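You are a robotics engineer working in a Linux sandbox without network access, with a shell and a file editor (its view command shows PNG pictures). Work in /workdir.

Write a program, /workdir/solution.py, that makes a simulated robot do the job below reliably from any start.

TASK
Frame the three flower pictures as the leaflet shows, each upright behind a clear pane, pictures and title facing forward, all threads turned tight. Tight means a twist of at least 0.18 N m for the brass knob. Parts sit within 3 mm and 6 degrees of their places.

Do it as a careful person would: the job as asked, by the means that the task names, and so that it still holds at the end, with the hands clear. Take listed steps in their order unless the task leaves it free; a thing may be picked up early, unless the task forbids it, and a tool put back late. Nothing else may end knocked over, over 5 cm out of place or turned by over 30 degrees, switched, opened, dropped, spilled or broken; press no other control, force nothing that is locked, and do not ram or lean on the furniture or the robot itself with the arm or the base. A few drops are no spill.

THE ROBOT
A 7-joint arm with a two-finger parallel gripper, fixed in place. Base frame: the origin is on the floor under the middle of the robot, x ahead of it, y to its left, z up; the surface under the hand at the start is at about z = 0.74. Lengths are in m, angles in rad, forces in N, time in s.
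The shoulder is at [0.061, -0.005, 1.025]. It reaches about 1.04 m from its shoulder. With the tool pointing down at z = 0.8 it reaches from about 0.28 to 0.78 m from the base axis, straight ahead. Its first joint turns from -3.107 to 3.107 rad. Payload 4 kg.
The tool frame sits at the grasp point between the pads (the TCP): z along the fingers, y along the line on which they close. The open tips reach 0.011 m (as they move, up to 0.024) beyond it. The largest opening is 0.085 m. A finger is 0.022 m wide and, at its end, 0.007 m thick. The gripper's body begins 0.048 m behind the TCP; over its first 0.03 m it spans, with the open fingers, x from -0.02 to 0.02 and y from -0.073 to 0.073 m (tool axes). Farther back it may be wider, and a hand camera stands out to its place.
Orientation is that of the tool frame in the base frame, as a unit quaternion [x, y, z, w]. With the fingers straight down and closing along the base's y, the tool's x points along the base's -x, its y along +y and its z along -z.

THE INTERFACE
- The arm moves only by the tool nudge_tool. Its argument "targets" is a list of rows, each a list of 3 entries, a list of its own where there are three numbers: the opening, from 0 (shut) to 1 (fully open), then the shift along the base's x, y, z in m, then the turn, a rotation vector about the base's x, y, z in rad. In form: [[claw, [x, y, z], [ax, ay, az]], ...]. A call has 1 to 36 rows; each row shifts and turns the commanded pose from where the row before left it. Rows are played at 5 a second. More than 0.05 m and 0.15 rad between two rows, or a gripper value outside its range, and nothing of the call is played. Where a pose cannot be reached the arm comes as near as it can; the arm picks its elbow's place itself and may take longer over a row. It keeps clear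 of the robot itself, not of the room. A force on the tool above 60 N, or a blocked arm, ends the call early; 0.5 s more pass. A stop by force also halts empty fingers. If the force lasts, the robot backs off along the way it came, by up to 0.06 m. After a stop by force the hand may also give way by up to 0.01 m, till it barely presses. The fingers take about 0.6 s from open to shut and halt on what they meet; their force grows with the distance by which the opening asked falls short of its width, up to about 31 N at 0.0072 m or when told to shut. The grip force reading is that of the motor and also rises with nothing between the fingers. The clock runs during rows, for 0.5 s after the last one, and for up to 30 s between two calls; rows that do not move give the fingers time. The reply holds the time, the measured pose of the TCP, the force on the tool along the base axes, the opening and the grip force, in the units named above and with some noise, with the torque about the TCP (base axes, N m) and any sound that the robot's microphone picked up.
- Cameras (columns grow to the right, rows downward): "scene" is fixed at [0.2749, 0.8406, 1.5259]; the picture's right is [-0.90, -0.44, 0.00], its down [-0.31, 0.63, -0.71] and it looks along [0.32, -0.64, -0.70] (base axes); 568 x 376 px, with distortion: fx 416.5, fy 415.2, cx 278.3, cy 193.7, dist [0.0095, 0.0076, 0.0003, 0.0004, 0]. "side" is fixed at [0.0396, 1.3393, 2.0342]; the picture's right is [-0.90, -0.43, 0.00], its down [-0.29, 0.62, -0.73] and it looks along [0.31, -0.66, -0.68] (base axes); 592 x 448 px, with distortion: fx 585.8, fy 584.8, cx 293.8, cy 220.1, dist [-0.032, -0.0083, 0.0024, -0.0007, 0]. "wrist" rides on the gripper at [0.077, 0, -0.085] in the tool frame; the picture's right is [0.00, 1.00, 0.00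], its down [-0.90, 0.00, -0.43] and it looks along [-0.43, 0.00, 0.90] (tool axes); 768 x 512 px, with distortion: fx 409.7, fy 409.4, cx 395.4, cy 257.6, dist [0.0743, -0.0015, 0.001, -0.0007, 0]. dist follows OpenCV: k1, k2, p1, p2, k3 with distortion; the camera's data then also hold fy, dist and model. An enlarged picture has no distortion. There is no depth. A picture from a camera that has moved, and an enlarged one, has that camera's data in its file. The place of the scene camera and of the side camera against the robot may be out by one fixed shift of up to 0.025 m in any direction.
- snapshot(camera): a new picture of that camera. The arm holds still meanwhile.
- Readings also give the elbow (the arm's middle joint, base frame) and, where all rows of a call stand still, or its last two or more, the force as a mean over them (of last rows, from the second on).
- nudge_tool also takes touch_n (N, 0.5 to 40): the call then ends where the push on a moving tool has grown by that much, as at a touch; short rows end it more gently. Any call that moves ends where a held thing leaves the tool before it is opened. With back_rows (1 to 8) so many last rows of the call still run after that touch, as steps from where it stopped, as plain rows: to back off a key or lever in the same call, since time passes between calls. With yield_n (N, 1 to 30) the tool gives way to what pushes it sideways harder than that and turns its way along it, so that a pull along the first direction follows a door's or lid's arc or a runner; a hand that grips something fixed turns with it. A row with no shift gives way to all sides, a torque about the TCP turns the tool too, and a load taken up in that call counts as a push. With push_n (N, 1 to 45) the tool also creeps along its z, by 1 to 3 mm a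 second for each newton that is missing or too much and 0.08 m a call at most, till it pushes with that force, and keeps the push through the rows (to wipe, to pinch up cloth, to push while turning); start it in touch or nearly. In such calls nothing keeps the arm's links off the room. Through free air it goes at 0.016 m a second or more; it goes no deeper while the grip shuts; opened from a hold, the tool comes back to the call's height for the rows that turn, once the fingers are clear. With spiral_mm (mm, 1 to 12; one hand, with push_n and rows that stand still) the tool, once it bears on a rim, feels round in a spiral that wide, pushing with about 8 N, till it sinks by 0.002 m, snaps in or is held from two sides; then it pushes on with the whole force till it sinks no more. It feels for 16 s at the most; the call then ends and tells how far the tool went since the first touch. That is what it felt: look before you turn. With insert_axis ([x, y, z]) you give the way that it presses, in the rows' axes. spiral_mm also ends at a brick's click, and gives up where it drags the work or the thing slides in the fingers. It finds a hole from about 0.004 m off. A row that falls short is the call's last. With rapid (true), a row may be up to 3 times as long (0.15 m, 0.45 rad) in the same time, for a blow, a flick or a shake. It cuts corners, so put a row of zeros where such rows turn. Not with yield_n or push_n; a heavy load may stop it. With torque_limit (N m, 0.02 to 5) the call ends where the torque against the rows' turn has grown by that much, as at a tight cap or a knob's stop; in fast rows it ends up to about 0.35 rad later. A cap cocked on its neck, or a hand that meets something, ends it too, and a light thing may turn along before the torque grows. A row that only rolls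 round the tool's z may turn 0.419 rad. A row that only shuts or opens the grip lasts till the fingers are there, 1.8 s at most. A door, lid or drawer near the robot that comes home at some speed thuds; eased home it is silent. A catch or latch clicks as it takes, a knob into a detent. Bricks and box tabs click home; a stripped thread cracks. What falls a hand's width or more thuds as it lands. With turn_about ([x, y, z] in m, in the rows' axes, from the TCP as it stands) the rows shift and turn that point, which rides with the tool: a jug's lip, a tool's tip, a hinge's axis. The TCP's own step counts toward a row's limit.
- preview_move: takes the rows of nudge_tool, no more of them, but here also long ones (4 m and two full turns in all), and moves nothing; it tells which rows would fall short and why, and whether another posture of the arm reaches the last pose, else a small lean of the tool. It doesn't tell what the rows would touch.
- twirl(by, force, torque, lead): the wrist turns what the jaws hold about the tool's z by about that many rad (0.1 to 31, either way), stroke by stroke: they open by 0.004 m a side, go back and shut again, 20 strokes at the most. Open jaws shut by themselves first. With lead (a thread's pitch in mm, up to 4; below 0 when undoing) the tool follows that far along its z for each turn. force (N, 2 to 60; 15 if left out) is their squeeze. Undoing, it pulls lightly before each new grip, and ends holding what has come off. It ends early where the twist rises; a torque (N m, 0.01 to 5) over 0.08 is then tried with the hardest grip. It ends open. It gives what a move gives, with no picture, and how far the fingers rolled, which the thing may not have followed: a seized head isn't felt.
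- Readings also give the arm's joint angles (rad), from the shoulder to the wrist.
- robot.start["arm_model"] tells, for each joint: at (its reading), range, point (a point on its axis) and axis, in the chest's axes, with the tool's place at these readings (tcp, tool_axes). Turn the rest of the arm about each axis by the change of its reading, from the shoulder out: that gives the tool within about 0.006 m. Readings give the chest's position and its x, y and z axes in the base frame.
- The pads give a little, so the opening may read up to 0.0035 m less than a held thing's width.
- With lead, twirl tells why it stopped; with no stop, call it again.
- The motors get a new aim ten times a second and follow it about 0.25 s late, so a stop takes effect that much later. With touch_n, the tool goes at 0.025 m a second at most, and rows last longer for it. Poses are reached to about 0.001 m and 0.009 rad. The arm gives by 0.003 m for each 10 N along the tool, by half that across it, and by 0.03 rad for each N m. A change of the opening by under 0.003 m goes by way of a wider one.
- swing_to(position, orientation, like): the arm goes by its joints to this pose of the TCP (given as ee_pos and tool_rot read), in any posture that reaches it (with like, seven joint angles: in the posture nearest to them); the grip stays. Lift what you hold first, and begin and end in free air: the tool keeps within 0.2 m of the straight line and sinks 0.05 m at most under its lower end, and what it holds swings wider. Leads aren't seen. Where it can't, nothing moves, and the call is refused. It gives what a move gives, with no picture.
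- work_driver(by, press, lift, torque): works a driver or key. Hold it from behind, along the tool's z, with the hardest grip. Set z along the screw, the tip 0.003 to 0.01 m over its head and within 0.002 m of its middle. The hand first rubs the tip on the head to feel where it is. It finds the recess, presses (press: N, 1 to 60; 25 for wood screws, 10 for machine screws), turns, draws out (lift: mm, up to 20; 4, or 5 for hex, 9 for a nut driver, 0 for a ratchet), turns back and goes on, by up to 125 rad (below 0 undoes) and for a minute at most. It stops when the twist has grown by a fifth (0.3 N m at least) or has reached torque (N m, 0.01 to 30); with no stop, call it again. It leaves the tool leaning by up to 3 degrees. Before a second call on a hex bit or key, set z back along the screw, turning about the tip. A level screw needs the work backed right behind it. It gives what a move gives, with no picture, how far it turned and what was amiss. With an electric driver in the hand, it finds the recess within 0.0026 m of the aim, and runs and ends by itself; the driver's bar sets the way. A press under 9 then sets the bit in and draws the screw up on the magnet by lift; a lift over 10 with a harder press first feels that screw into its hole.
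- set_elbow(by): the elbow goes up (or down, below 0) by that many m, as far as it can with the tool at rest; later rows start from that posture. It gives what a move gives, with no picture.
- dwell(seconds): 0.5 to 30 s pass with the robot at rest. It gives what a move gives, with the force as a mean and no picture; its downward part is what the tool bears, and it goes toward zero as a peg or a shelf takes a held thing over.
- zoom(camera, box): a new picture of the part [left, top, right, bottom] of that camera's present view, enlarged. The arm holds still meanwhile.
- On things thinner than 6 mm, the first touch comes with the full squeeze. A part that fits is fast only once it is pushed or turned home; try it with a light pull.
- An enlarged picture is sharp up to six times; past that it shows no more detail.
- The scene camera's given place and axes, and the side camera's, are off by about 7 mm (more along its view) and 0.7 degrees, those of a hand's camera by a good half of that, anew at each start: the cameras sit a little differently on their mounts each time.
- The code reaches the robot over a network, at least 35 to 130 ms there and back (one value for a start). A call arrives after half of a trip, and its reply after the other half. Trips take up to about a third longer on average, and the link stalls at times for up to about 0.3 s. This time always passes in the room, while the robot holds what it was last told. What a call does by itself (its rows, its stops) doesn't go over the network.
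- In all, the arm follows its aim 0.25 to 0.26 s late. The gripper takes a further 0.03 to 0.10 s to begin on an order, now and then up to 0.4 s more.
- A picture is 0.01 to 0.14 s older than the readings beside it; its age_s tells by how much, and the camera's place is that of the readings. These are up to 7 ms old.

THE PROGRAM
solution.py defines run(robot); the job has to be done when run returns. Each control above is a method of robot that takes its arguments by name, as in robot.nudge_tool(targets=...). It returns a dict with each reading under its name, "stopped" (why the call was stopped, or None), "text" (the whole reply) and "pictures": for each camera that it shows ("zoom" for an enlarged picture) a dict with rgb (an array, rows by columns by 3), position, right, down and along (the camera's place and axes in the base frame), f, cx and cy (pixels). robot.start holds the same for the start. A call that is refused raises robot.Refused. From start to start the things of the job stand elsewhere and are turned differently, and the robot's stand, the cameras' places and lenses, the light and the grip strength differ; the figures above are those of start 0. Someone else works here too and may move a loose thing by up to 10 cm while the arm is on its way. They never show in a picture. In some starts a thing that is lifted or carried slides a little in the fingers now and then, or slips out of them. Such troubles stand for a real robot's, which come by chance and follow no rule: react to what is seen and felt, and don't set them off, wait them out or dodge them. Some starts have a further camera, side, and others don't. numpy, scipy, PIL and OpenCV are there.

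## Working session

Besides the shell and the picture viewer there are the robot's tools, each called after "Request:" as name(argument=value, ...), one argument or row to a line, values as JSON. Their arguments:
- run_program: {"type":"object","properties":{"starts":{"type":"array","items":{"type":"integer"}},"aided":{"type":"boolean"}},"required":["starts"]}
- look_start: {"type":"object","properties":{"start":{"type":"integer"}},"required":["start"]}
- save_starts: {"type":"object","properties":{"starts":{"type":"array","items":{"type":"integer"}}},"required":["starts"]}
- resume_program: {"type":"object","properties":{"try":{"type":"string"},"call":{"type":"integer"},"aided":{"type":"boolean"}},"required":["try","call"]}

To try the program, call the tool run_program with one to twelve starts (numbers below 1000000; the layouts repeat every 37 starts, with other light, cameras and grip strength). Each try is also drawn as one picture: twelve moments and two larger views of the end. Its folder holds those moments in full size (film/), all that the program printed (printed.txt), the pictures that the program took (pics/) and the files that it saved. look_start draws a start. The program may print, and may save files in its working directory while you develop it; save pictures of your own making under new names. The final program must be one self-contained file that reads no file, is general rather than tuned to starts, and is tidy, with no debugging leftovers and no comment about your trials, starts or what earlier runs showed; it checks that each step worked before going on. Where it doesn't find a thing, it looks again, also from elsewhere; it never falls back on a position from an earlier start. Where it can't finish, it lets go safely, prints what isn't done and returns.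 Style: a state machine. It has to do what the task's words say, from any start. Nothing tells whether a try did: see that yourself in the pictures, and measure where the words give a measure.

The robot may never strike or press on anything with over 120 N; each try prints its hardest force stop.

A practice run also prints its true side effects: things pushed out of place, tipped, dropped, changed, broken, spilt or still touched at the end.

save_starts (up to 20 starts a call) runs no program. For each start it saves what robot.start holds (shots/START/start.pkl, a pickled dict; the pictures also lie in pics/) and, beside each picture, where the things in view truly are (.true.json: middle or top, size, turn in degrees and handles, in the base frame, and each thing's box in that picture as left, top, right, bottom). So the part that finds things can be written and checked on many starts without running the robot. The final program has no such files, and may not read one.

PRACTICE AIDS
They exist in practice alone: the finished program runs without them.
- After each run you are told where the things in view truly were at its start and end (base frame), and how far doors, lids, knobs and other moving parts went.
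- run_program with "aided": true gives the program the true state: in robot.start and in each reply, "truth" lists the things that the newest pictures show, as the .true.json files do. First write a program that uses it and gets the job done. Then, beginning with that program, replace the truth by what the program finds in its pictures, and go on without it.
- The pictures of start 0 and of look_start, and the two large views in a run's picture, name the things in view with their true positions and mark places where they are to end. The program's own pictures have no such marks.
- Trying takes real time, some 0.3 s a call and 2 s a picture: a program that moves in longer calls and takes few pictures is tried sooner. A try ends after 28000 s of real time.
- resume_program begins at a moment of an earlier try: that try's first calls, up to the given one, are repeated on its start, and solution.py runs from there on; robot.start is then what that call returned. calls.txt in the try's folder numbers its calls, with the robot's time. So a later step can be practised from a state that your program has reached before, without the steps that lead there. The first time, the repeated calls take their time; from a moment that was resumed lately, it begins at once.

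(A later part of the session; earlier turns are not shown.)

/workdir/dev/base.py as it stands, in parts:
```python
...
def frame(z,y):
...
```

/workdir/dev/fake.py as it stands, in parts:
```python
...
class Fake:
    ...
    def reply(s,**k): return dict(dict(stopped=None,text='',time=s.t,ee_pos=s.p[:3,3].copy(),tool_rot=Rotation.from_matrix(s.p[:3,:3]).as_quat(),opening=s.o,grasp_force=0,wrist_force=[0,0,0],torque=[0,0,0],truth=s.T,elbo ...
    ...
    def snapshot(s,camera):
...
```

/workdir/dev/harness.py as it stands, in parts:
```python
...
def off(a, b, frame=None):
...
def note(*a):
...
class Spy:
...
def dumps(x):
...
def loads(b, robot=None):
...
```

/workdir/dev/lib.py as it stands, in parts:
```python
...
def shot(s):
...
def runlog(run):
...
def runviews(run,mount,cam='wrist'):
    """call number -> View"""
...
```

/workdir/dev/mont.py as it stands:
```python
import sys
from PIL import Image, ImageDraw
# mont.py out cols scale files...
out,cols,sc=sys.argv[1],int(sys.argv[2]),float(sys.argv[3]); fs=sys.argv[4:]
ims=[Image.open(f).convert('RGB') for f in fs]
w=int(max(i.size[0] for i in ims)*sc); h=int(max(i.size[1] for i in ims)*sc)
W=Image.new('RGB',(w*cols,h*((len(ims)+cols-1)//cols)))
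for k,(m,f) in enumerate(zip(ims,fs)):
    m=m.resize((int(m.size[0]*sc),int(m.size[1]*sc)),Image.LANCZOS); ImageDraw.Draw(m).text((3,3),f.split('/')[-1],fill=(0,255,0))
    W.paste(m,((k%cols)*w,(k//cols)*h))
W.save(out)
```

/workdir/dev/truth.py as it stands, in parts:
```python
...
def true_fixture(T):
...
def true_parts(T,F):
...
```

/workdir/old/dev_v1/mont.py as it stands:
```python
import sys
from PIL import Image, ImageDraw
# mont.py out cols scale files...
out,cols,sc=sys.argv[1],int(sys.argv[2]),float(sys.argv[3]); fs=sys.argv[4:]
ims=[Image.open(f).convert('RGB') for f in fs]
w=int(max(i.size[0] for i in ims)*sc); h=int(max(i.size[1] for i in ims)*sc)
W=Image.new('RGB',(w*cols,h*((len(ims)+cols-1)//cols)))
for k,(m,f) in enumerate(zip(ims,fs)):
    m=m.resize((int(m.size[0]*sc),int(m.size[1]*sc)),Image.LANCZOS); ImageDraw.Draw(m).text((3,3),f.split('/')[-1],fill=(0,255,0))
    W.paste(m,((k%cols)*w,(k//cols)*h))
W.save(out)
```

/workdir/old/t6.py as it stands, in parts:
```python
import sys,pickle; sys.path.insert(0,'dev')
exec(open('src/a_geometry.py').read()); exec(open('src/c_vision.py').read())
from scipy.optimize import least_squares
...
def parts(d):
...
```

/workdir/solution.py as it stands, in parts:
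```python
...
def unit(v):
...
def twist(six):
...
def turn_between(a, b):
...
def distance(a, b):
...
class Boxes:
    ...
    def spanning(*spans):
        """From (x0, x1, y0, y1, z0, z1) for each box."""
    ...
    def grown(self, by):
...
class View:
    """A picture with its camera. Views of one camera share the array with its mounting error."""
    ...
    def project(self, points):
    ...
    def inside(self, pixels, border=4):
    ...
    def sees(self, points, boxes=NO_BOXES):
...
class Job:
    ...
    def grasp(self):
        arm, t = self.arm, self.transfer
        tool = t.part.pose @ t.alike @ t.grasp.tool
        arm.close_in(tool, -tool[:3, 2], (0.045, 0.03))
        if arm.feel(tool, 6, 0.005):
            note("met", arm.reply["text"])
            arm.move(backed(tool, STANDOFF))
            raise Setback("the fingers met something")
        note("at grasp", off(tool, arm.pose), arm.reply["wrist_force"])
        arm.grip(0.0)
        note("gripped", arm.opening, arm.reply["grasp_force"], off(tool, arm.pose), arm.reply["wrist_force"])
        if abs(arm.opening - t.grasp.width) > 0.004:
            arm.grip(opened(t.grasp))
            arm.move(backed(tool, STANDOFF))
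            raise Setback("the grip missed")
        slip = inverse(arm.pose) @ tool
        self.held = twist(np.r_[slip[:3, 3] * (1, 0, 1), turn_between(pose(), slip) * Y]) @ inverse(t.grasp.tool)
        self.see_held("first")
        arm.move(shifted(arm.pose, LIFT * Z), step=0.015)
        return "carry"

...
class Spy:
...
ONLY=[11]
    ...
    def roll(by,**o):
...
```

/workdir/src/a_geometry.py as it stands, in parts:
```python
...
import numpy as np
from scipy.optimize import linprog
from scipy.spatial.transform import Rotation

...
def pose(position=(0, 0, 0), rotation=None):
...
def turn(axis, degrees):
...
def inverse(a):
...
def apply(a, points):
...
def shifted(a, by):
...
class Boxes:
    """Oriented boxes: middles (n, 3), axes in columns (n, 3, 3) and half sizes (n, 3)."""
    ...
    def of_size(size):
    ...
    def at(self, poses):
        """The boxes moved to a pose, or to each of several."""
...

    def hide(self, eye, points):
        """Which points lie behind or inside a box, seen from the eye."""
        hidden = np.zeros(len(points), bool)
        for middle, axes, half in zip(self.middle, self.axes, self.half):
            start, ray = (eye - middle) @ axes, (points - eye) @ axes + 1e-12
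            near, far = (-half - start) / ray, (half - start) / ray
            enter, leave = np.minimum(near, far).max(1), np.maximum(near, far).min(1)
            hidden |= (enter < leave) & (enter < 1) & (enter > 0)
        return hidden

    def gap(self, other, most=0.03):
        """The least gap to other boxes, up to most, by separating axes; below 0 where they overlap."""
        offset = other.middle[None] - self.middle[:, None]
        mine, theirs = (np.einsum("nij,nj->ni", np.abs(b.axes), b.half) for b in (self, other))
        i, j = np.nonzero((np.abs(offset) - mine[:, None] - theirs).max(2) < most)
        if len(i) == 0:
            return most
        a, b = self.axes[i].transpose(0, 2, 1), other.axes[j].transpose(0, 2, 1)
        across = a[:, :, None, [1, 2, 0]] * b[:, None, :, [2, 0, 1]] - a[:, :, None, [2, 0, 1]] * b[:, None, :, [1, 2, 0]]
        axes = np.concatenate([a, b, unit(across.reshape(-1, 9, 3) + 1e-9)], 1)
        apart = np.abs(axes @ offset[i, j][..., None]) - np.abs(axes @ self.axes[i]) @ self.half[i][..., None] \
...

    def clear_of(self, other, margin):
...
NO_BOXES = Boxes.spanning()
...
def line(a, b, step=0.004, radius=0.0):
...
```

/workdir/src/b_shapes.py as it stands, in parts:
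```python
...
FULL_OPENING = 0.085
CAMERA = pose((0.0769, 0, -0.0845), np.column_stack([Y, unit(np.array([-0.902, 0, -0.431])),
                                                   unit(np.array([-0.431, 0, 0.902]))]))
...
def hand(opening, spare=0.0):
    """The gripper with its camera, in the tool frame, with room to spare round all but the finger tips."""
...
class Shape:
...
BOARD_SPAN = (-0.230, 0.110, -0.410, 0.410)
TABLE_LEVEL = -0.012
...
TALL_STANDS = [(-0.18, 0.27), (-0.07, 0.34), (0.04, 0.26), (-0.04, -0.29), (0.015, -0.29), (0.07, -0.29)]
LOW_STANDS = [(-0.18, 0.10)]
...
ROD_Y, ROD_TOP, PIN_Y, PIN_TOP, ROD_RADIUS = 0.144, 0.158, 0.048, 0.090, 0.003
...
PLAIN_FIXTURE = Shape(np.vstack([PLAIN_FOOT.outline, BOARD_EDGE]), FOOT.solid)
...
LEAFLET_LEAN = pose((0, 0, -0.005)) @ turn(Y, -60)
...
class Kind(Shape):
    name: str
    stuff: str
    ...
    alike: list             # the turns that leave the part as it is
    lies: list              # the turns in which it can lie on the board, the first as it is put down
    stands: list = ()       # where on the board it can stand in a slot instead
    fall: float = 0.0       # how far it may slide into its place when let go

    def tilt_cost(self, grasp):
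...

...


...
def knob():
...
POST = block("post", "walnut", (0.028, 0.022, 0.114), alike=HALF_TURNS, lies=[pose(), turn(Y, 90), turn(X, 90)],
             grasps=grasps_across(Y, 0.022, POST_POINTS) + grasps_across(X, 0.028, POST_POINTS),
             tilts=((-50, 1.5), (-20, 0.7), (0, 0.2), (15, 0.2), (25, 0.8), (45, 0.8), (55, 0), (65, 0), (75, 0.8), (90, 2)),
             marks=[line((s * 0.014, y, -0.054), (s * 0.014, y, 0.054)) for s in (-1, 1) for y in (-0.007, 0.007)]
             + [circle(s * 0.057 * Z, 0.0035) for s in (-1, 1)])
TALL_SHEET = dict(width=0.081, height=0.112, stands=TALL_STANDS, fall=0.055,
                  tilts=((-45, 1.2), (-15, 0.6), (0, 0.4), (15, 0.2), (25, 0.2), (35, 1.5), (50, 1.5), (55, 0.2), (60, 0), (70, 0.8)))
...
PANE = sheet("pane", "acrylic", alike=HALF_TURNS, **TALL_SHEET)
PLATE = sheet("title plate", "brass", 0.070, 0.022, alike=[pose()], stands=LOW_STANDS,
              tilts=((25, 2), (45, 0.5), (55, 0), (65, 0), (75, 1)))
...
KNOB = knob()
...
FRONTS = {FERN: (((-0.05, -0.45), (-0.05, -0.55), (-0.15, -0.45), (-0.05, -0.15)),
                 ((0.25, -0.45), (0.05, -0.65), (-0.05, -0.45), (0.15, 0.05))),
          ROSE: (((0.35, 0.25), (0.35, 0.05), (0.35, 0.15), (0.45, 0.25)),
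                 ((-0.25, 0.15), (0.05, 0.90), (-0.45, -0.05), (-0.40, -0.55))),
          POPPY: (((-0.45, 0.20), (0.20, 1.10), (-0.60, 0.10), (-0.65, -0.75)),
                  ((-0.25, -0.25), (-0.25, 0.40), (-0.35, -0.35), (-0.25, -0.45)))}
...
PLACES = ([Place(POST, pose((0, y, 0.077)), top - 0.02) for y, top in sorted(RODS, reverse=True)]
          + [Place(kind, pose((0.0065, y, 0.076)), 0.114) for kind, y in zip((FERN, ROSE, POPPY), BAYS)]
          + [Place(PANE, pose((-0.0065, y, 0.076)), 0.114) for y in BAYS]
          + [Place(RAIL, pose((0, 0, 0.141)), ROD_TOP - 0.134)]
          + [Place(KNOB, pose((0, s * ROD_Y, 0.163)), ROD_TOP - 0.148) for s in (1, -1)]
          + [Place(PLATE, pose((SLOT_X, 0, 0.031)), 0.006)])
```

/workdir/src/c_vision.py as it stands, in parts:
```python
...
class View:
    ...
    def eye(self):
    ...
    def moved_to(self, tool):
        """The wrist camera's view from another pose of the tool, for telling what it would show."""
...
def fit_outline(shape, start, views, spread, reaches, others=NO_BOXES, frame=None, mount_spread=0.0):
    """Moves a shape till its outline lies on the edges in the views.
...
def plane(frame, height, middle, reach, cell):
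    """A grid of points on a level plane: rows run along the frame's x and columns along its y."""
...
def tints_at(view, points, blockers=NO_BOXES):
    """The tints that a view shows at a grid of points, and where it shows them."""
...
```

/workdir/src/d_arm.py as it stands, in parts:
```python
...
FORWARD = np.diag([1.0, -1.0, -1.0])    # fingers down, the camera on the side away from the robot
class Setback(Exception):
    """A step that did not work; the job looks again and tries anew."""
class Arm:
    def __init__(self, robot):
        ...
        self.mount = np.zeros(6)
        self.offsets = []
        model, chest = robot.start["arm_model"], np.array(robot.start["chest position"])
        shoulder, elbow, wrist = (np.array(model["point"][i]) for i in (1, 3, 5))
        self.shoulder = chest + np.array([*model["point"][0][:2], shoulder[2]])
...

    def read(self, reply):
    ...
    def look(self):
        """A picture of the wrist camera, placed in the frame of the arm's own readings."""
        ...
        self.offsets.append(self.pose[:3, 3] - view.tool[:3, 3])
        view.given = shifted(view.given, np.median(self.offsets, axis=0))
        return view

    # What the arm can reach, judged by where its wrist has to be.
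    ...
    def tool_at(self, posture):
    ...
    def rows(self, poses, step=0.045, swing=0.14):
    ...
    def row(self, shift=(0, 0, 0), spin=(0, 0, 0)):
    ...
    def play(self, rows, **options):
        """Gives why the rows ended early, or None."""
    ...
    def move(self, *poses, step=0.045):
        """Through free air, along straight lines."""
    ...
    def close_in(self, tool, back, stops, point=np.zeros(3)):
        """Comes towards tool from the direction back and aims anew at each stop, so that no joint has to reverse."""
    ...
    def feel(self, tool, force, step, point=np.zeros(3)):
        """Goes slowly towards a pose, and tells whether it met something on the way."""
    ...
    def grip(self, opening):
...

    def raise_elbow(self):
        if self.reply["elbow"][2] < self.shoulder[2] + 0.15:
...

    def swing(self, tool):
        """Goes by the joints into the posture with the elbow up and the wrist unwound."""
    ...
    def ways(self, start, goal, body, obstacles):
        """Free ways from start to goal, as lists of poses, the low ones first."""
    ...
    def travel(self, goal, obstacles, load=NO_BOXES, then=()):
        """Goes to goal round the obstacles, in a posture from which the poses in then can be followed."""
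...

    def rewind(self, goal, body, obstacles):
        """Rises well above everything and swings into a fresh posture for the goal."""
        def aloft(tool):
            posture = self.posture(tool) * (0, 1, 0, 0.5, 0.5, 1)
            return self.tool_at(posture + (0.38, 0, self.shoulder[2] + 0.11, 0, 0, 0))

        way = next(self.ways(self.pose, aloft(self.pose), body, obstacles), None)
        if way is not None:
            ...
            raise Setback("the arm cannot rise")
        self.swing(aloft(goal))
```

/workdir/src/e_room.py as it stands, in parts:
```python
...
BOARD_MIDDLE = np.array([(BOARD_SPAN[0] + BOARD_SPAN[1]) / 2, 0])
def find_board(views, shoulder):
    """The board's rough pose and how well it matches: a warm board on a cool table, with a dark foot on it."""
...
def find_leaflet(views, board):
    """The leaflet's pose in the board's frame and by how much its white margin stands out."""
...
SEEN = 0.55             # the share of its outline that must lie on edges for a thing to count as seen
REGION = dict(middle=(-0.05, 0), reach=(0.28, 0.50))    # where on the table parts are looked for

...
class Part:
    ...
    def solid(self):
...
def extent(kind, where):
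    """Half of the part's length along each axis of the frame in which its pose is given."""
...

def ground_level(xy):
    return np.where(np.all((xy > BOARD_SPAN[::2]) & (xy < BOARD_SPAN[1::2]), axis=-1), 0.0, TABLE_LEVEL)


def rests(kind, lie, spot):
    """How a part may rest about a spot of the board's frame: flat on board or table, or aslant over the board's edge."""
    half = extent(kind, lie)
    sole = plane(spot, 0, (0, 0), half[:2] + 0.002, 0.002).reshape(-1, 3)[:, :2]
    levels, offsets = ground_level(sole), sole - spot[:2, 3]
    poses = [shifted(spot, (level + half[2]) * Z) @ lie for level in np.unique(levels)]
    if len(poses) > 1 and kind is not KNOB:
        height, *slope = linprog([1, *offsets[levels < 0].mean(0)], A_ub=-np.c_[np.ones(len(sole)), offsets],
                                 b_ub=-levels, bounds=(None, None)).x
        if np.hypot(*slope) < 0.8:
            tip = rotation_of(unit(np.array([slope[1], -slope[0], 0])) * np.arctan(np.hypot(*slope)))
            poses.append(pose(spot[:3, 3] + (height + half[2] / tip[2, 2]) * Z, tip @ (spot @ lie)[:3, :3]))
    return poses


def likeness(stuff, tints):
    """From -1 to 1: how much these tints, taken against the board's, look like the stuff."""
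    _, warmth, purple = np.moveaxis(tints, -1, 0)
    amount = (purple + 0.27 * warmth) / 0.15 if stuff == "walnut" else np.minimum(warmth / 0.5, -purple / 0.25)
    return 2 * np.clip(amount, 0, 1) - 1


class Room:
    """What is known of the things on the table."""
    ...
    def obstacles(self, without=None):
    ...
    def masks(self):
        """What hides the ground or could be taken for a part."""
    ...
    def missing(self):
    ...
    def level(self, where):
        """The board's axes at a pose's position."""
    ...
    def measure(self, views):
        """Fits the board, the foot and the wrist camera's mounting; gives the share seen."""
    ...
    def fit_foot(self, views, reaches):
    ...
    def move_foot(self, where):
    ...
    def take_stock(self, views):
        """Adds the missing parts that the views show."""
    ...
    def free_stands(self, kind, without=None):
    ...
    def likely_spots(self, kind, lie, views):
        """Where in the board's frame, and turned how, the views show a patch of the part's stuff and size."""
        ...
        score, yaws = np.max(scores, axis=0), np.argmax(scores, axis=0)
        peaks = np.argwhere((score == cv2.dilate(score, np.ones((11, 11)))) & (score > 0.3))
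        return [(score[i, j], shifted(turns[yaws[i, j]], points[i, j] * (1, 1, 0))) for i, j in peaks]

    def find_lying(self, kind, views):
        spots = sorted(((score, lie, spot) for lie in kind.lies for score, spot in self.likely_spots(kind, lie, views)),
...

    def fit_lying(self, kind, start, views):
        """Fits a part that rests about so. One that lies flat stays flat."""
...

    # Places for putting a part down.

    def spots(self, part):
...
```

```bash
cd /workdir && python dev/mont.py pics/m.png 2 1.2 runs/008_start0/pics/022_wrist.png runs/008_start0/pics/033_wrist.png runs/008_start0/pics/047_wrist.png runs/008_start0/pics/004_wrist.png
```

```text
(no output)
```

View /workdir/pics/m.png

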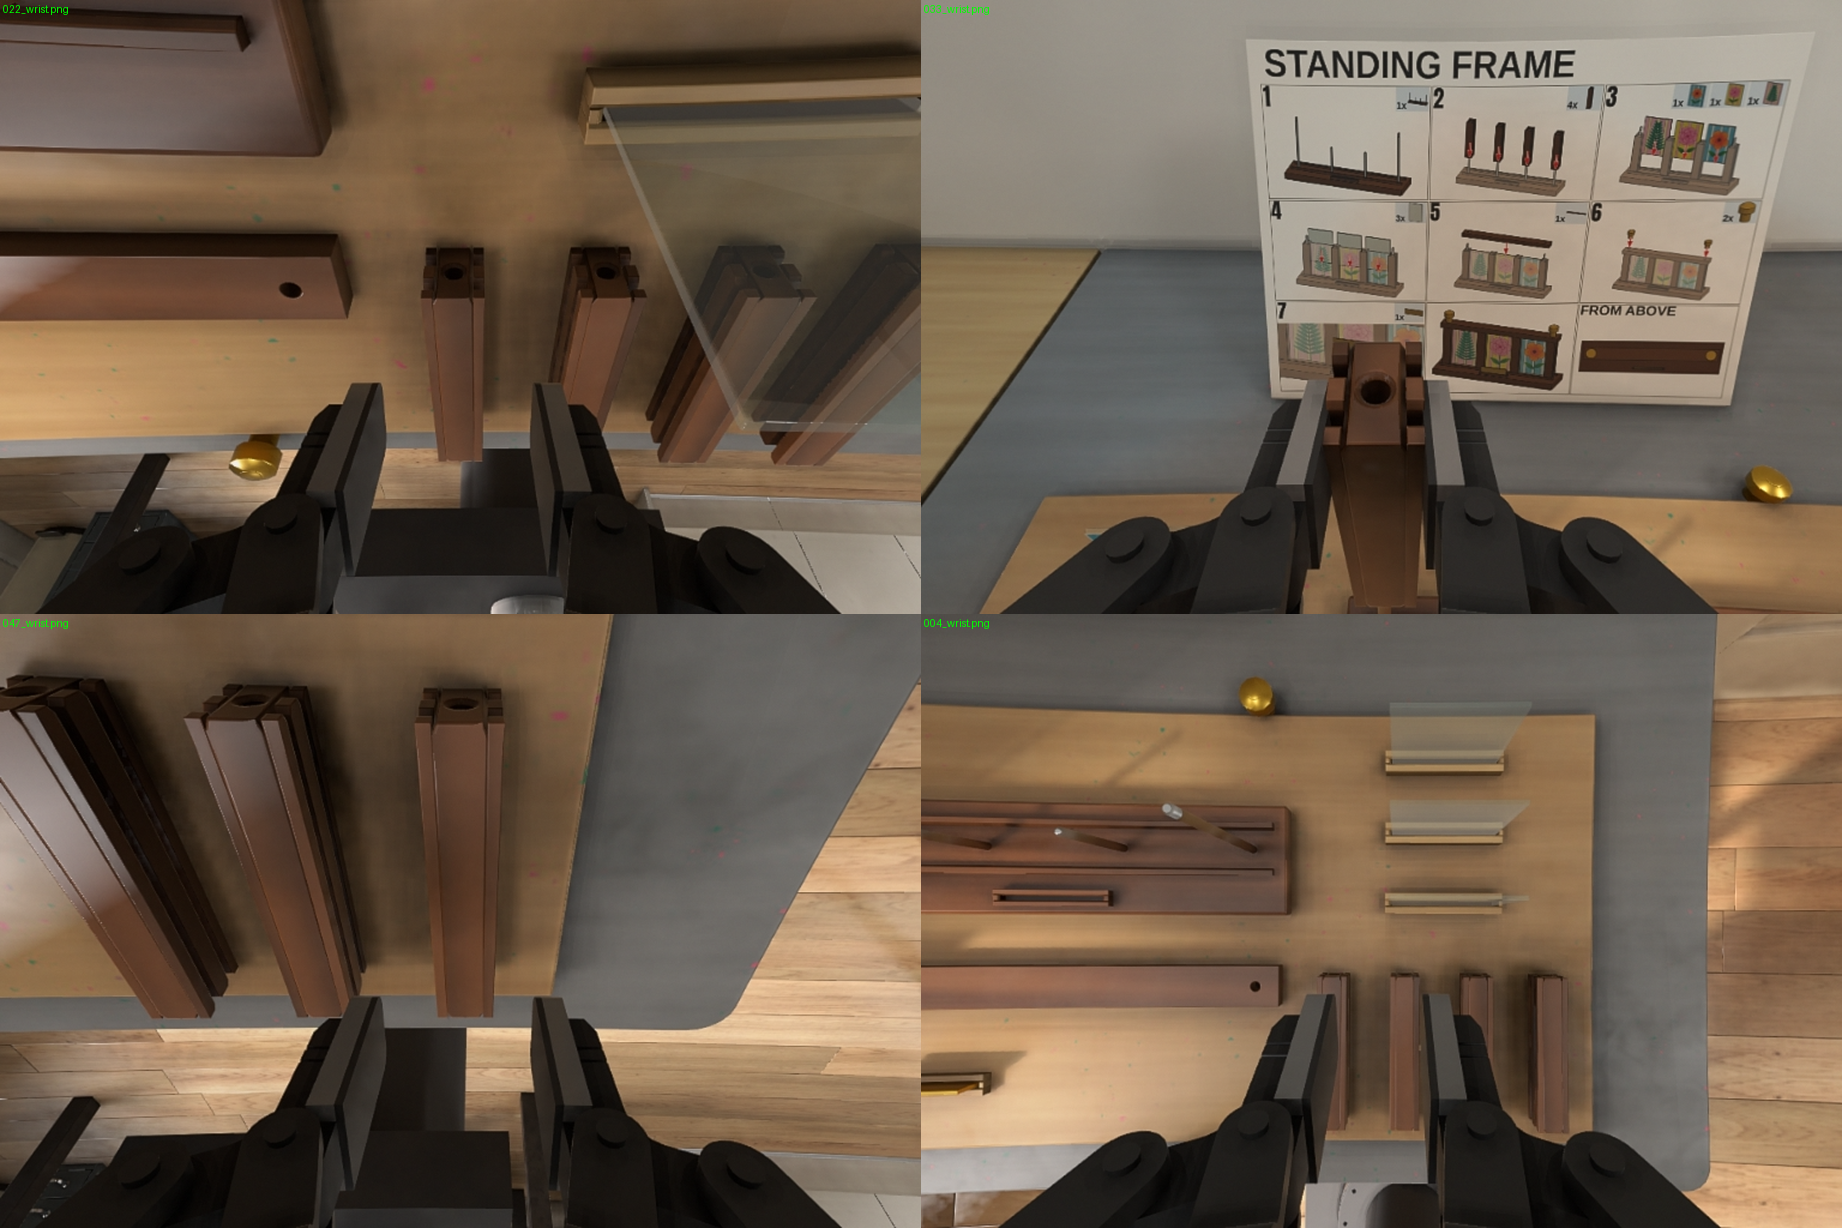

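```bash
cd /workdir && python - <<'E'
s=open('src/a_geometry.py').read()
a=s.index('    def hide(self, eye, points):'); b=s.index('    def gap(self')
s=s[:a]+'''    def hide(self, eye, points):
        """Which points lie behind or inside a box, seen from the eye."""
        starts = np.einsum("nij,ni->nj", self.axes, eye - self.middle)[..., None]
        rays = self.axes.transpose(0, 2, 1) @ (points - eye).T + 1e-12
        middles, halves = -starts / rays, self.half[..., None] / np.abs(rays)
        enter, leave = (middles - halves).max(1), (middles + halves).min(1)
        return np.any((enter < leave) & (enter < 1) & (enter > 0), axis=0)

'''+s[b:]
open('src/a_geometry.py','w').write(s)
s=open('src/a_geometry.py').read().replace('from scipy.optimize import linprog\n',''); open('src/a_geometry.py','w').write(s)
s=open('src/e_room.py').read()
a=s.index('def ground_level'); b=s.index('def likeness')
s=s[:a]+'''def rests(kind, lie, spot):
    """How a part may rest about a spot of the board's frame: flat on board or table, or aslant over the board's edge."""
    half = extent(kind, lie)
    corners = Boxes.of_size(2 * half).at(spot).corners()[0, :, :2]
    beyond = np.c_[BOARD_SPAN[::2] - corners, corners - BOARD_SPAN[1::2]]
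    edge = beyond.max(0).argmax()
    flat, overhang, poses = shifted(spot, half[2] * Z) @ lie, beyond[:, edge].max(), []
    if beyond.mean(0).max() < 0.006:
        poses.append(flat)
    if beyond.min(0).max() > -0.012:
        poses.append(shifted(flat, TABLE_LEVEL * Z))
    if overhang > 0.016 and beyond[:, edge].min() < 0 and kind is not KNOB:
        outward = (-X, -Y, X, Y)[edge]
        hinge = pose(spot[:3, 3] - beyond[:, edge].mean() * outward)
        poses.append(hinge @ turn(np.cross(Z, outward), np.degrees(np.arcsin(-TABLE_LEVEL / overhang))) @ inverse(hinge) @ flat)
    return poses


'''+s[b:]
a=s.index('    def find_lying'); b=s.index('    def fit_lying')
s=s[:a]+'''    def looks_like(self, kind, where, views):
        """From -1 to 1: how much the views show the part's stuff along its middle."""
        axis = np.eye(3)[kind.size.argmax()] * kind.size.max()
        points = apply(where, np.linspace(-0.4 * axis, 0.4 * axis, 15))[None]
        samples = [tints_at(view, points, self.masks()) for view in views]
        values = np.concatenate([likeness(kind.stuff, tints - self.tint)[seen] for tints, seen in samples])
        return values.sum() / (len(values) + 3)

    def find_lying(self, kind, views):
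        spots = [(score, lie, spot) for lie in kind.lies for score, spot in self.likely_spots(kind, lie, views)]
        fits = []
        for score, lie, spot in sorted(spots, key=lambda found: -found[0])[:20]:
            spins = range(0, 360, 45) if kind is KNOB and lie[2, 2] < 0.7 else [0]
            for start in (self.board @ rest for degrees in spins for rest in rests(kind, lie, spot @ turn(Z, degrees))):
                if any(share > CLEARLY_SEEN and not kind.solid.at(where).clear_of(kind.solid.at(start), 0)
                       for where, share in fits) or self.looks_like(kind, start, views) < 0.1:
                    continue
                fits.append(self.fit_lying(kind, start, views))
                note("  cand", kind.name, round(float(score), 2), apply(inverse(self.board), start[:3, 3]), start[2, :3], round(fits[-1][1], 2), off(start, fits[-1][0], self.level(start)), self.looks_like(kind, start, views), self.looks_like(kind, fits[-1][0], views)) if LOUD else 0
        for where, share in sorted(fits, key=lambda fit: -fit[1]):
            if share > SEEN and kind in self.missing() and kind.solid.at(where).gap(self.obstacles()[2:]) > -0.012 \\
                    and self.looks_like(kind, where, views) > 0.3:
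                self.parts.append(Part(kind, where))
                note("found", kind.name, round(share, 2), apply(inverse(self.board), where[:3, 3]))

'''+s[b:]
s=s.replace('REGION =','CLEARLY_SEEN = 0.75\nREGION =').replace("(score > 0.3))","(score > 0.4))")
open('src/e_room.py','w').write(s)
E
cat > t3.py <<'E'
exec(open('/workdir/dev/lib.py').read())
import pickle
old={}
d=runlog('008_start0')
mount=np.zeros(6); V=runviews('008_start0',mount); T=shot(0)[1]; F=true_fixture(T)
r=Room(F,pose((.2,0,0))@LEAFLET_LEAN); print(r.measure([v for n,v in V.items() if n<=16]),list(V)[:14])
posts=[p for p in true_parts(T,F) if p.kind is POST]
for n in (18,41,42,47,46):
  if n in V:
    for p in posts:
        P=shifted(p.pose,-.0006*Z)
        out=[]
        for g in (None,.0017,.002,.0023,.0027,.0033):
            marks=[] if g is None else [line((x+k*g,s*.011,-.05),(x+k*g,s*.011,.05)) for x in (-.0065,.0065) for k in (-1,1) for s in (-1,1)]
            K=Shape(np.vstack([POST.outline]+marks),POST.solid)
            lv=r.level(P); fit=lambda S:fit_outline(K,S,[V[n]],[.004,.004,0,0,0,.03],[.004,.003,.002,.001,.001],sum((q.solid for q in posts if q is not p),NO_BOXES),lv)[1]
            out.append((round(fit(P),2),round(fit(shifted(P@turn(Z,90),-.003*Z)),2)))
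        print(n,out)
E
python t3.py
```

```text
0.8934420020172198 [3, 6, 9, 12, 15, 18, 23, 27, 35, 38, 43, 48, 56, 59]
18 [(0.84, 0.38), (0.85, 0.35), (0.85, 0.37), (0.85, 0.24), (0.85, 0.38), (0.85, 0.49)]
18 [(0.81, 0.37), (0.8, 0.43), (0.81, 0.45), (0.81, 0.45), (0.81, 0.48), (0.81, 0.44)]
18 [(0.75, 0.31), (0.75, 0.29), (0.75, 0.29), (0.75, 0.3), (0.74, 0.28), (0.65, 0.28)]
18 [(0.57, 0.44), (0.56, 0.39), (0.55, 0.36), (0.55, 0.33), (0.5, 0.31), (0.49, 0.29)]
```

```bash
cd /workdir && cat > src/f_plan.py <<'E'
# ---------------------------------------------------------------------------------- planning

STANDOFF = 0.07         # from here the hand looks at a part before it goes in
LIFT = 0.03
SPARE = 0.004
REGRASP_COST = 1.5
TROUBLE_COST = 1.2      # of a pose of the tool like one at which a step has failed


@dataclass(eq=False)
class Transfer:
    """One pick and put: with the part seen as turned by alike, the hand takes it by grasp and brings it to target."""
    part: Part
    alike: np.ndarray
    grasp: Grasp
    target: np.ndarray
    place: Place            # None where the part is only put down
    fall: float
    cost: float

    @property
    def pick(self):
        return self.part.pose @ self.alike @ self.grasp.tool

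    @property
    def entry(self):
        return self.place.entry if self.place else self.part.kind.slot_depth


def backed(tool, by):
    return tool @ pose(-by * Z)


def opened(grasp):
    return min(FULL_OPENING, grasp.width + 0.016)


class Planner:
    """Chooses among the grasps for one part."""

    def __init__(self, arm, room, part, troubles=(), grasps=None):
        self.arm, self.room, self.part, self.kind, self.troubles = arm, room, part, part.kind, troubles
        self.obstacles = room.obstacles(part)
        self.grasps = grasps or self.kind.grasps
        self.tools = np.array([g.tool for g in self.grasps])
        self.costs = np.array([g.cost for g in self.grasps])
        self.checked = {}

    def strain(self, where, rise, among=slice(None)):
        tools = where @ self.tools[among]
        strain = np.max([self.arm.strain(t) for t in (tools, backed(tools, STANDOFF), pose(rise * Z) @ tools)], axis=0)
        return strain + sum(TROUBLE_COST * ((np.abs(tools - trouble) * (1, 1, 1, 8)).max((1, 2)) < 0.2)
                            for trouble in self.troubles)

    def has_room(self, where, index):
        """Whether the hand can come and go for this grasp."""
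        key = (where.tobytes(), index)
        if key not in self.checked:
            grasp = self.grasps[index]
            tool, body = where @ grasp.tool, hand(opened(grasp), SPARE)
            poses = [backed(tool, by) for by in (0, 0.02, 0.045, STANDOFF)] + [shifted(tool, LIFT * Z)]
            self.checked[key] = (hand(grasp.width, SPARE).at(tool).clear_of(self.obstacles, 0.0012)
                                 and body.at(poses).clear_of(self.obstacles, 0.0012)
                                 and hand(opened(grasp), 0.001).at(grasp.tool).clear_of(self.kind.solid, 0.0012))
        return self.checked[key]

    def endings(self, place):
        """For each grasp that can set the part into its place: its index, its cost and the part's fall."""
        target = self.room.target(place)
        costs = self.costs + [self.kind.tilt_cost(g) for g in self.grasps] + self.strain(target, place.entry + 0.035)
        falls = np.arange(0, self.kind.fall + 0.001, 0.004)
        found = []
        for index in np.argsort(costs)[:np.isfinite(costs).sum()]:
            fall = next((f for f in falls if self.has_room(shifted(target, (f - 0.002) * Z), index)), None)
            if fall is not None:
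                found.append((index, costs[index] + 8 * fall, fall))
        return found

    def best(self, where, indices, costs):
        """The cheapest of these grasps with which the part can be taken from where: (cost, alike, rank)."""
        totals = np.array([costs + self.strain(where @ alike, LIFT, indices) for alike in self.kind.alike])
        for flat in np.argsort(totals, axis=None)[:np.isfinite(totals).sum()]:
            which, rank = np.unravel_index(flat, totals.shape)
            if self.has_room(where @ self.kind.alike[which], indices[rank]):
                return totals[which, rank], self.kind.alike[which], rank
        return np.inf, None, None

    def transfer(self, place):
        """The next pick and put towards the place: straight there, or by way of a spot for a new grip."""
        endings = self.endings(place)
        if not endings:
            return None
        indices, costs, falls = (np.array(column) for column in zip(*endings))
        cost, alike, rank = self.best(self.part.pose, indices, costs)
        chosen = None if alike is None else Transfer(self.part, alike, self.grasps[indices[rank]],
                                                     self.room.target(place), place, falls[rank], cost)
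        if cost < costs.min() + REGRASP_COST:
            return chosen
        strains = self.strain(self.part.pose, LIFT)
        firsts = np.array([i for i in np.flatnonzero(np.isfinite(strains)) if self.has_room(self.part.pose, i)], int)
        if len(firsts) == 0:
            return chosen
        options = []
        for spot, extra in self.room.spots(self.part):
            first = self.costs[firsts] + strains[firsts] + self.strain(spot, LIFT, firsts) + REGRASP_COST + extra
            second = min(np.min(costs + self.strain(spot @ alike, LIFT, indices)) for alike in self.kind.alike)
            options.append((first.min() + second, first, spot))
        for bound, first, spot in sorted(options, key=lambda option: option[0])[:60]:
            if bound >= cost - 0.1:
                break
            rank = next((r for r in np.argsort(first)[:np.isfinite(first).sum()] if self.has_room(spot, firsts[r])), None)
            total = np.inf if rank is None else first[rank] + self.best(spot, indices, costs)[0]
            if total < cost:
                cost, chosen = total, Transfer(self.part, pose(), self.grasps[firsts[rank]], spot, None, 0.0, total)
        return chosen

    def parking(self):
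        """The best spot for putting the part down with the first grasp, or None."""
        options = [(extra + self.strain(spot, LIFT)[0] + 2 * distance(spot, self.arm.pose), spot)
                   for spot, extra in self.room.spots(self.part)]
        return next((spot for cost, spot in sorted(options, key=lambda option: option[0])
                     if np.isfinite(cost) and self.has_room(spot, 0)), None)


def camera_over(frame, point, away, bearing, tilt):
    """The tool pose from which the wrist camera looks at a point; bearing and tilt are taken in the frame."""
    rotation = (frame @ turn(Z, bearing) @ turn(Y, -tilt))[:3, :3] @ FORWARD
    camera = pose(rotation=rotation) @ CAMERA
    return pose(point - away * camera[:3, 2] - camera[:3, 3], rotation)


def shown(view, points, normals, blockers):
    """Which of these patches a view shows from near enough and squarely enough."""
    rays = view.eye - points
    good = (np.linalg.norm(rays, axis=1) < 0.55) & (np.sum(unit(rays) * normals, 1) > 0.5)
    good &= view.inside(view.project(points), 30)
    good[good] = view.sees(points[good], blockers + view.hand.grown(0.004))
    return good


def vantage(arm, room, obstacles, views, points, normals, weights):
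    """The pose from which the wrist camera shows most of what the views so far have missed, and how much that is."""
    random, blockers = np.random.default_rng(len(views)), room.blockers()
    weights = weights * 0.25 ** sum(shown(view, points, normals, blockers) for view in views)
    best = (0.0, None)
    for point in points[random.choice(len(points), 400, p=weights / weights.sum())]:
        bearing = np.degrees(np.arctan2(*(point - arm.shoulder)[1::-1])) + random.uniform(-70, 70)
        tool = camera_over(pose(), point, random.uniform(0.25, 0.42), bearing, random.uniform(-15, 75))
        strain = arm.strain(tool)
        if strain < 1 and hand(arm.claw).at(tool).clear_of(obstacles, 0.02):
            gain = weights[shown(arm.last_view.moved_to(tool), points, normals, blockers)].sum()
            best = max(best, (gain * (1 - 0.4 * strain - 0.3 * distance(tool, arm.pose)), tool), key=lambda b: b[0])
    return best


E
python - <<'E'
s=open('/workdir/src/b_shapes.py').read()
s=s.replace('''    stands: list = ()       # where on the board it can stand in a slot instead
''','''    stands: list = ()       # where on the board it can stand in a slot instead
    slot_depth: float = 0.0
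''').replace('stands=TALL_STANDS, fall','stands=TALL_STANDS, slot_depth=0.014, fall').replace('stands=LOW_STANDS,','stands=LOW_STANDS, slot_depth=0.007,')
s=s.replace("the turns in which it can lie on the board, the first as it is put down","the turns in which it can lie on the board")
open('/workdir/src/b_shapes.py','w').write(s)
s=open('/workdir/src/d_arm.py').read()
s=s.replace('''        self.offsets = []
''','''        self.offsets = []
        self.last_view = None
''').replace('''        view.given = shifted(view.given, np.median(self.offsets, axis=0))
''','''        view.given = shifted(view.given, np.median(self.offsets, axis=0))
        self.last_view = view
''')
s=s.replace('''    def raise_elbow(self):''','''    def roll(self, by, step=0.4, shift=np.zeros(3), **options):
        """Turns the tool about its own z; gives why that ended early, or None."""
        count = int(np.ceil(abs(by) / step))
        return self.play([self.row(shift / count, self.pose[:3, 2] * by / count)] * count, **options)

    @property
    def wrist_angle(self):
        return self.reply["joint angles"][6]

    def torque(self, count):
        """The mean of some readings of the torque, with the arm at rest."""
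        readings = []
        for _ in range(count):
            self.read(self.robot.dwell(seconds=0.5))
            readings.append(self.reply["torque"])
        return np.mean(readings, axis=0)

    def raise_elbow(self):''')
s=s.replace('''        def aloft(tool):
            posture = self.posture(tool) * (0, 1, 0, 0.5, 0.5, 1)
            return self.tool_at(posture + (0.38, 0, self.shoulder[2] + 0.11, 0, 0, 0))

        way = next(self.ways(self.pose, aloft(self.pose), body, obstacles), None)''','''        way = next(self.ways(self.pose, self.aloft(self.pose), body, obstacles), None)''').replace("self.swing(aloft(goal))","self.swing(self.aloft(goal))")
s=s.replace('''    def rewind(self''','''    def aloft(self, tool):
        """An easy pose well above everything, on the same bearing as tool and turned much like it."""
        posture = self.posture(tool) * (0, 1, 0, 0.5, 0.5, 1)
        return self.tool_at(posture + (0.38, 0, self.shoulder[2] + 0.11, 0, 0, 0))

    def rewind(self''')
open('/workdir/src/d_arm.py','w').write(s)
E
cat > src/g_job.py <<'E'
# ---------------------------------------------------------------------------------- the job

LOOKING_CLAW = 0.022    # with the fingers so, they hide little and their edges show the camera's mounting
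SURVEY = (((-0.06, -0.25, 0), 0.40, 0, 25), ((-0.02, 0, 0.02), 0.32, 75, 50), ((-0.06, 0, 0), 0.40, 0, 25),
          ((-0.06, 0.24, 0), 0.40, 15, 30), ((-0.02, 0.02, 0.02), 0.30, -35, 10))
LOOSE_THINGS = Boxes.spanning((-0.33, 0.2, -0.5, 0.5, 0, 0.12))     # room kept for parts whose place is not known
DITHER = ((0, 0, 0), (0.0015, 0, 0), (-0.0015, 0, 0), (0, 0.0015, 0), (0, -0.0015, 0))
PITCH = 0.001
TIGHT = 0.24            # N m
MOST_SETBACKS = 9       # on the way to one place
MOST_VIEWS = 16         # in one search


class Job:
    """A state machine: each state is a method that does one step, checks it and gives the next state."""

    def __init__(self, robot):
        self.robot = robot
        self.arm = Arm(robot)
        self.room = None
        self.views = []             # of the wrist camera, since things last changed
        self.focus = None           # where a part was lost
        self.transfer = None
        self.held = None            # the held part's pose in the tool frame
        self.misses = 0             # of the opening, with the part that is held
        self.thread = None          # the knob that is being turned
        self.tight = []
        self.troubles = []
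        self.setbacks = 0
        self.reason = None

    def run(self):
        state = self.locate
        while state:
            try:
                state = state()
            except (Setback, self.robot.Refused) as setback:
                self.setbacks, self.reason = self.setbacks + 1, str(setback)
                state = self.recover if self.setbacks <= MOST_SETBACKS else self.give_up

    # Finding things.

    def locate(self):
        """Finds the board and the leaflet roughly."""
        for views in self.overviews():
            match, board = find_board(views, self.arm.shoulder)
            seen, share = fit_outline(PLAIN_FIXTURE, board, views, [0.02] * 3 + [0.01, 0.01, 0.03],
                                      [0.012, 0.008, 0.006, 0.004, 0.003])
            contrast, leaflet = find_leaflet(views, seen)
            note("locate", match, share, contrast, leaflet[:3, 3])
            if match > 0.3 and share > SEEN and contrast > 0.1:
                self.room = Room(board, leaflet)
                return self.survey
        raise Setback("the framing board and the leaflet were not found")

    def overviews(self):
        """Views of the whole table: from each fixed camera, then from the hand held high."""
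        for camera in sorted(self.robot.start["pictures"].keys() - {"wrist"}):
            yield [View(self.robot.snapshot(camera=camera)["pictures"][camera], np.zeros(6))]
        arm, views = self.arm, []
        arm.move(shifted(arm.pose, max(0.0, arm.shoulder[2] + 0.1 - arm.pose[2, 3]) * Z))
        for bearing in np.radians((-60, -20, 20, 60)):
            arm.swing(arm.tool_at((0.3, bearing, arm.shoulder[2] + 0.15, 0, -0.8, 0)))
            views.append(arm.look())
        yield views

    def look_from(self, tool):
        self.arm.claw = LOOKING_CLAW
        self.arm.travel(tool, self.room.obstacles() + LOOSE_THINGS.at(self.room.board))
        return self.arm.look()

    def survey(self):
        """Measures the board, the foot and the mounting of the wrist camera."""
        room = self.room
        self.views = [self.look_from(camera_over(room.board, apply(room.board, np.array(point)), *stance))
                      for point, *stance in SURVEY]
        room.board = find_board(self.views, self.arm.shoulder)[1]
        share = room.measure(self.views)
        note("survey", share, self.arm.mount * 1e3, room.tint)
        if share < SEEN:
            self.room = None
            raise Setback("the framing board could not be measured")
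        return self.search

    def search(self):
        """Finds the missing parts in the views at hand, or looks for them from one more place."""
        arm, room = self.arm, self.room
        if self.views:
            room.take_stock(self.views)
        missing = room.missing()
        if not missing:
            self.focus = None
            return self.choose
        self.reason = "not found: " + ", ".join(kind.name for kind in missing)
        arm.claw = LOOKING_CLAW
        gain, tool = vantage(arm, room, room.obstacles() + LOOSE_THINGS.at(room.board), self.views,
                             *room.hiding_places(self.focus))
        note(self.reason, "gain", gain)
        if tool is None or len(self.views) >= MOST_VIEWS:
            return self.give_up
        self.views.append(self.look_from(tool))
        return self.search

    def check_foot(self):
        """Measures the foot anew from two sides; it lies loose and may have slid."""
        room = self.room
        views = [self.look_from(camera_over(room.foot, apply(room.foot, np.array((-0.02, y, 0.05))), 0.34, bearing, 45))
                 for y, bearing in ((-0.06, 0), (0.06, 45))]
        where, share = room.fit_foot(views, [0.012, 0.008, 0.005, 0.003, 0.002, 0.0015, 0.001, 0.001])
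        note("check foot", share, off(room.foot, where))
        if share < SEEN:
            raise Setback("the foot is not where it was")
        room.move_foot(where)
        return self.choose

    # Taking a part.

    def choose(self):
        """Plans the next pick and put, in the leaflet's order."""
        arm, room = self.arm, self.room
        filled = [part.place for part in room.parts]
        place = next((p for p in PLACES if p not in filled or p.kind is KNOB and p not in self.tight), None)
        if place is None:
            return self.inspect
        if place in filled:
            return self.reach_for_knob
        if room.missing():
            return self.search
        options = [Planner(arm, room, part, self.troubles).transfer(place)
                   for part in room.parts if part.kind is place.kind and part.place is None]
        self.transfer = t = min(filter(None, options), key=lambda option: option.cost, default=None)
        if t is None:
            self.lose(*(part for part in room.parts if part.kind is place.kind and part.place is None))
            raise Setback(f"there is no way to take the {place.kind.name}")
        note("plan", t.part.kind.name, apply(inverse(room.board), t.part.pose[:3, 3]), "to", apply(inverse(room.board), t.target[:3, 3]), "tilt", t.grasp.tilt, "cost", float(t.cost), "fall", t.fall)
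        return self.approach

    def lose(self, *parts):
        """Forgets where these parts are, so that they are looked for."""
        self.room.parts = [part for part in self.room.parts if part not in parts]
        self.views, self.focus = [], parts[0].pose[:3, 3] if parts else None

    def approach(self):
        """Goes near the part and sees whether it is still there."""
        arm, room, t = self.arm, self.room, self.transfer
        part, arm.claw = t.part, opened(t.grasp)
        self.troubles.append(t.pick)
        arm.travel(backed(t.pick, STANDOFF), room.obstacles(), then=[t.pick, shifted(t.pick, LIFT * Z)])
        view = arm.look()
        seen, share = fit_outline(part.kind, part.pose, [view], [0.004, 0.004, 0.0003, 0.002, 0.002, 0.03],
                                  [0.004, 0.003, 0.002, 0.001, 0.001], room.blockers(part), room.level(part.pose))
        note("seen", share, off(part.pose, seen, room.level(part.pose)))
        if share > SEEN:
            part.pose = seen
        elif self.setbacks < 3 or share < 0.3:
            self.lose(part)
            self.views = [view]
            raise Setback(f"the {part.kind.name} is not where it was")
        return self.grasp

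    def grasp(self):
        """Goes in by feel, grips the part and lifts it."""
        arm, t = self.arm, self.transfer
        tool = t.pick
        arm.close_in(tool, -tool[:3, 2], (0.045, 0.03))
        met = arm.feel(backed(tool, 0.012), 6, 0.005) or arm.feel(tool, 6, 0.004)
        note("at grasp", met, off(tool, arm.pose), arm.reply["wrist_force"])
        if not met:
            arm.grip(0.0)
        note("gripped", arm.opening, arm.reply["grasp_force"], off(tool, arm.pose), arm.reply["wrist_force"])
        if met or not self.holding():
            arm.grip(opened(t.grasp))
            self.lose(*self.room.loose_near(t.part))
            arm.move(backed(tool, STANDOFF), step=0.025)
            raise Setback(f"the fingers missed the {t.part.kind.name}")
        slip = inverse(arm.pose) @ tool
        self.held = twist(np.r_[slip[:3, 3] * (1, 0, 1), turn_between(pose(), slip) * Y]) @ inverse(t.grasp.tool)
        self.lift()
        self.troubles.pop()
        return self.carry

    def holding(self):
        return abs(self.arm.opening - self.transfer.grasp.width) < 0.004 and self.arm.claw == 0

    @property
    def load(self):
        return self.transfer.part.kind.solid.at(self.held)

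    def clearing_height(self, tool, least):
        """How far the held part has to be above this pose of the tool to hang free."""
        obstacles = self.room.obstacles(self.transfer.part)
        return next((rise for rise in np.arange(least, 0.2, 0.004)
                     if self.load.at(shifted(tool, rise * Z)).clear_of(obstacles, 0.008)), least)

    def lift(self):
        self.arm.move(shifted(self.arm.pose, self.clearing_height(self.arm.pose, LIFT) * Z), step=0.015)

    # Setting it in.

    def carry(self):
        arm, t = self.arm, self.transfer
        tool, self.misses = t.target @ inverse(self.held), 0
        self.troubles.append(tool)
        arm.travel(shifted(tool, self.clearing_height(tool, t.entry + 0.02) * Z), self.room.obstacles(t.part), self.load,
                   then=[shifted(tool, t.fall * Z)])
        return self.align

    def align(self):
        """Sees how the part sits in the fingers now, and brings it right over its opening."""
        arm, t = self.arm, self.transfer
        if not self.holding():
            raise Setback(f"the {t.part.kind.name} slipped out of the fingers")
        held = self.seen_in_hand(arm.look())
        if held is not self.held:
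            self.held, t.grasp = held, replace(t.grasp, tool=inverse(held))
            planner = Planner(arm, self.room, t.part, grasps=[t.grasp])
            endings = planner.endings(t.place) if t.place else [(0, 0, 0.0)] * planner.has_room(t.target, 0)
            if not endings:
                raise Setback(f"the {t.part.kind.name} has slid too far in the fingers")
            t.fall = endings[0][2]
            arm.move(self.above(t.entry + 0.022), step=0.02)
        for stops in ((0.011, 0.005), (0.0035,), (0.0025,)):
            arm.close_in(self.above(t.entry), Z, stops, self.end)
            note("over", *self.miss())
            if np.linalg.norm(self.offset()[:2]) < 0.0008:
                break
        return self.insert

    def seen_in_hand(self, view):
        """The held part's pose in the tool frame: the one known, unless the view clearly shows another."""
        kind, pads = self.transfer.part.kind, view.tool @ pose(0.015 * Z)
        known, blockers = view.tool @ self.held, self.room.blockers(self.transfer.part)

        def fit(start, reaches):
            return fit_outline(kind, start, [view], [0.003, 0.0004, 0.003, 0.004, 0.04, 0.004], reaches, blockers, pads)

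        seen, share = fit(known, [0.003, 0.002, 0.001, 0.001])
        note("held", share, off(known, seen, pads), "end", off(known, seen, known @ pose(kind.lower_end)), self.arm.opening)
        if share < CLEARLY_SEEN:
            slides = [twist((x, 0, z, 0, pivot, 0)) for x in (-0.006, 0, 0.006) for z in (-0.006, 0, 0.006, 0.012)
                      for pivot in (-0.12, 0, 0.12)]
            other, better = max((fit(pads @ slide @ inverse(pads) @ known, [0.005, 0.003, 0.002, 0.001, 0.001])
                                 for slide in slides), key=lambda found: found[1])
            note("held?", better, off(known, other, pads), "end", off(known, other, known @ pose(kind.lower_end)))
            if better > share + 0.12:
                seen, share = other, better
        change = apply(seen, kind.lower_end) - apply(known, kind.lower_end)
        moved = np.linalg.norm(change[:2]) > (0.001 if self.misses else 0.002) or abs(change[2]) > 0.004 \
            or np.linalg.norm(seen[:3, 2] - known[:3, 2]) > 0.035
        return inverse(view.tool) @ seen if share > SEEN and moved else self.held

    @property
    def end(self):
        """The held part's lower end in the tool frame."""
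        return apply(self.held, self.transfer.part.kind.lower_end)

    def above(self, height):
        """The tool's pose with the held part so far above its target; a little to the side after a miss."""
        aside = self.transfer.target[:3, :3] @ DITHER[self.misses]
        return shifted(self.transfer.target, aside + height * Z) @ inverse(self.held)

    def offset(self):
        return apply(self.arm.pose, self.end) - apply(self.above(0), self.end)

    def miss(self):
        return (self.offset() @ self.room.foot[:3, :3] * 1e3).round(1), (turn_between(self.above(0), self.arm.pose) * 1e3).round(), self.arm.reply["wrist_force"], self.arm.reply["torque"], (self.arm.reply["stopped"] or "")[:60]

    def insert(self):
        """Lowers the part by feel; the height at which it meets something tells whether it went in."""
        arm, t = self.arm, self.transfer
        if t.part.kind is KNOB and t.place:
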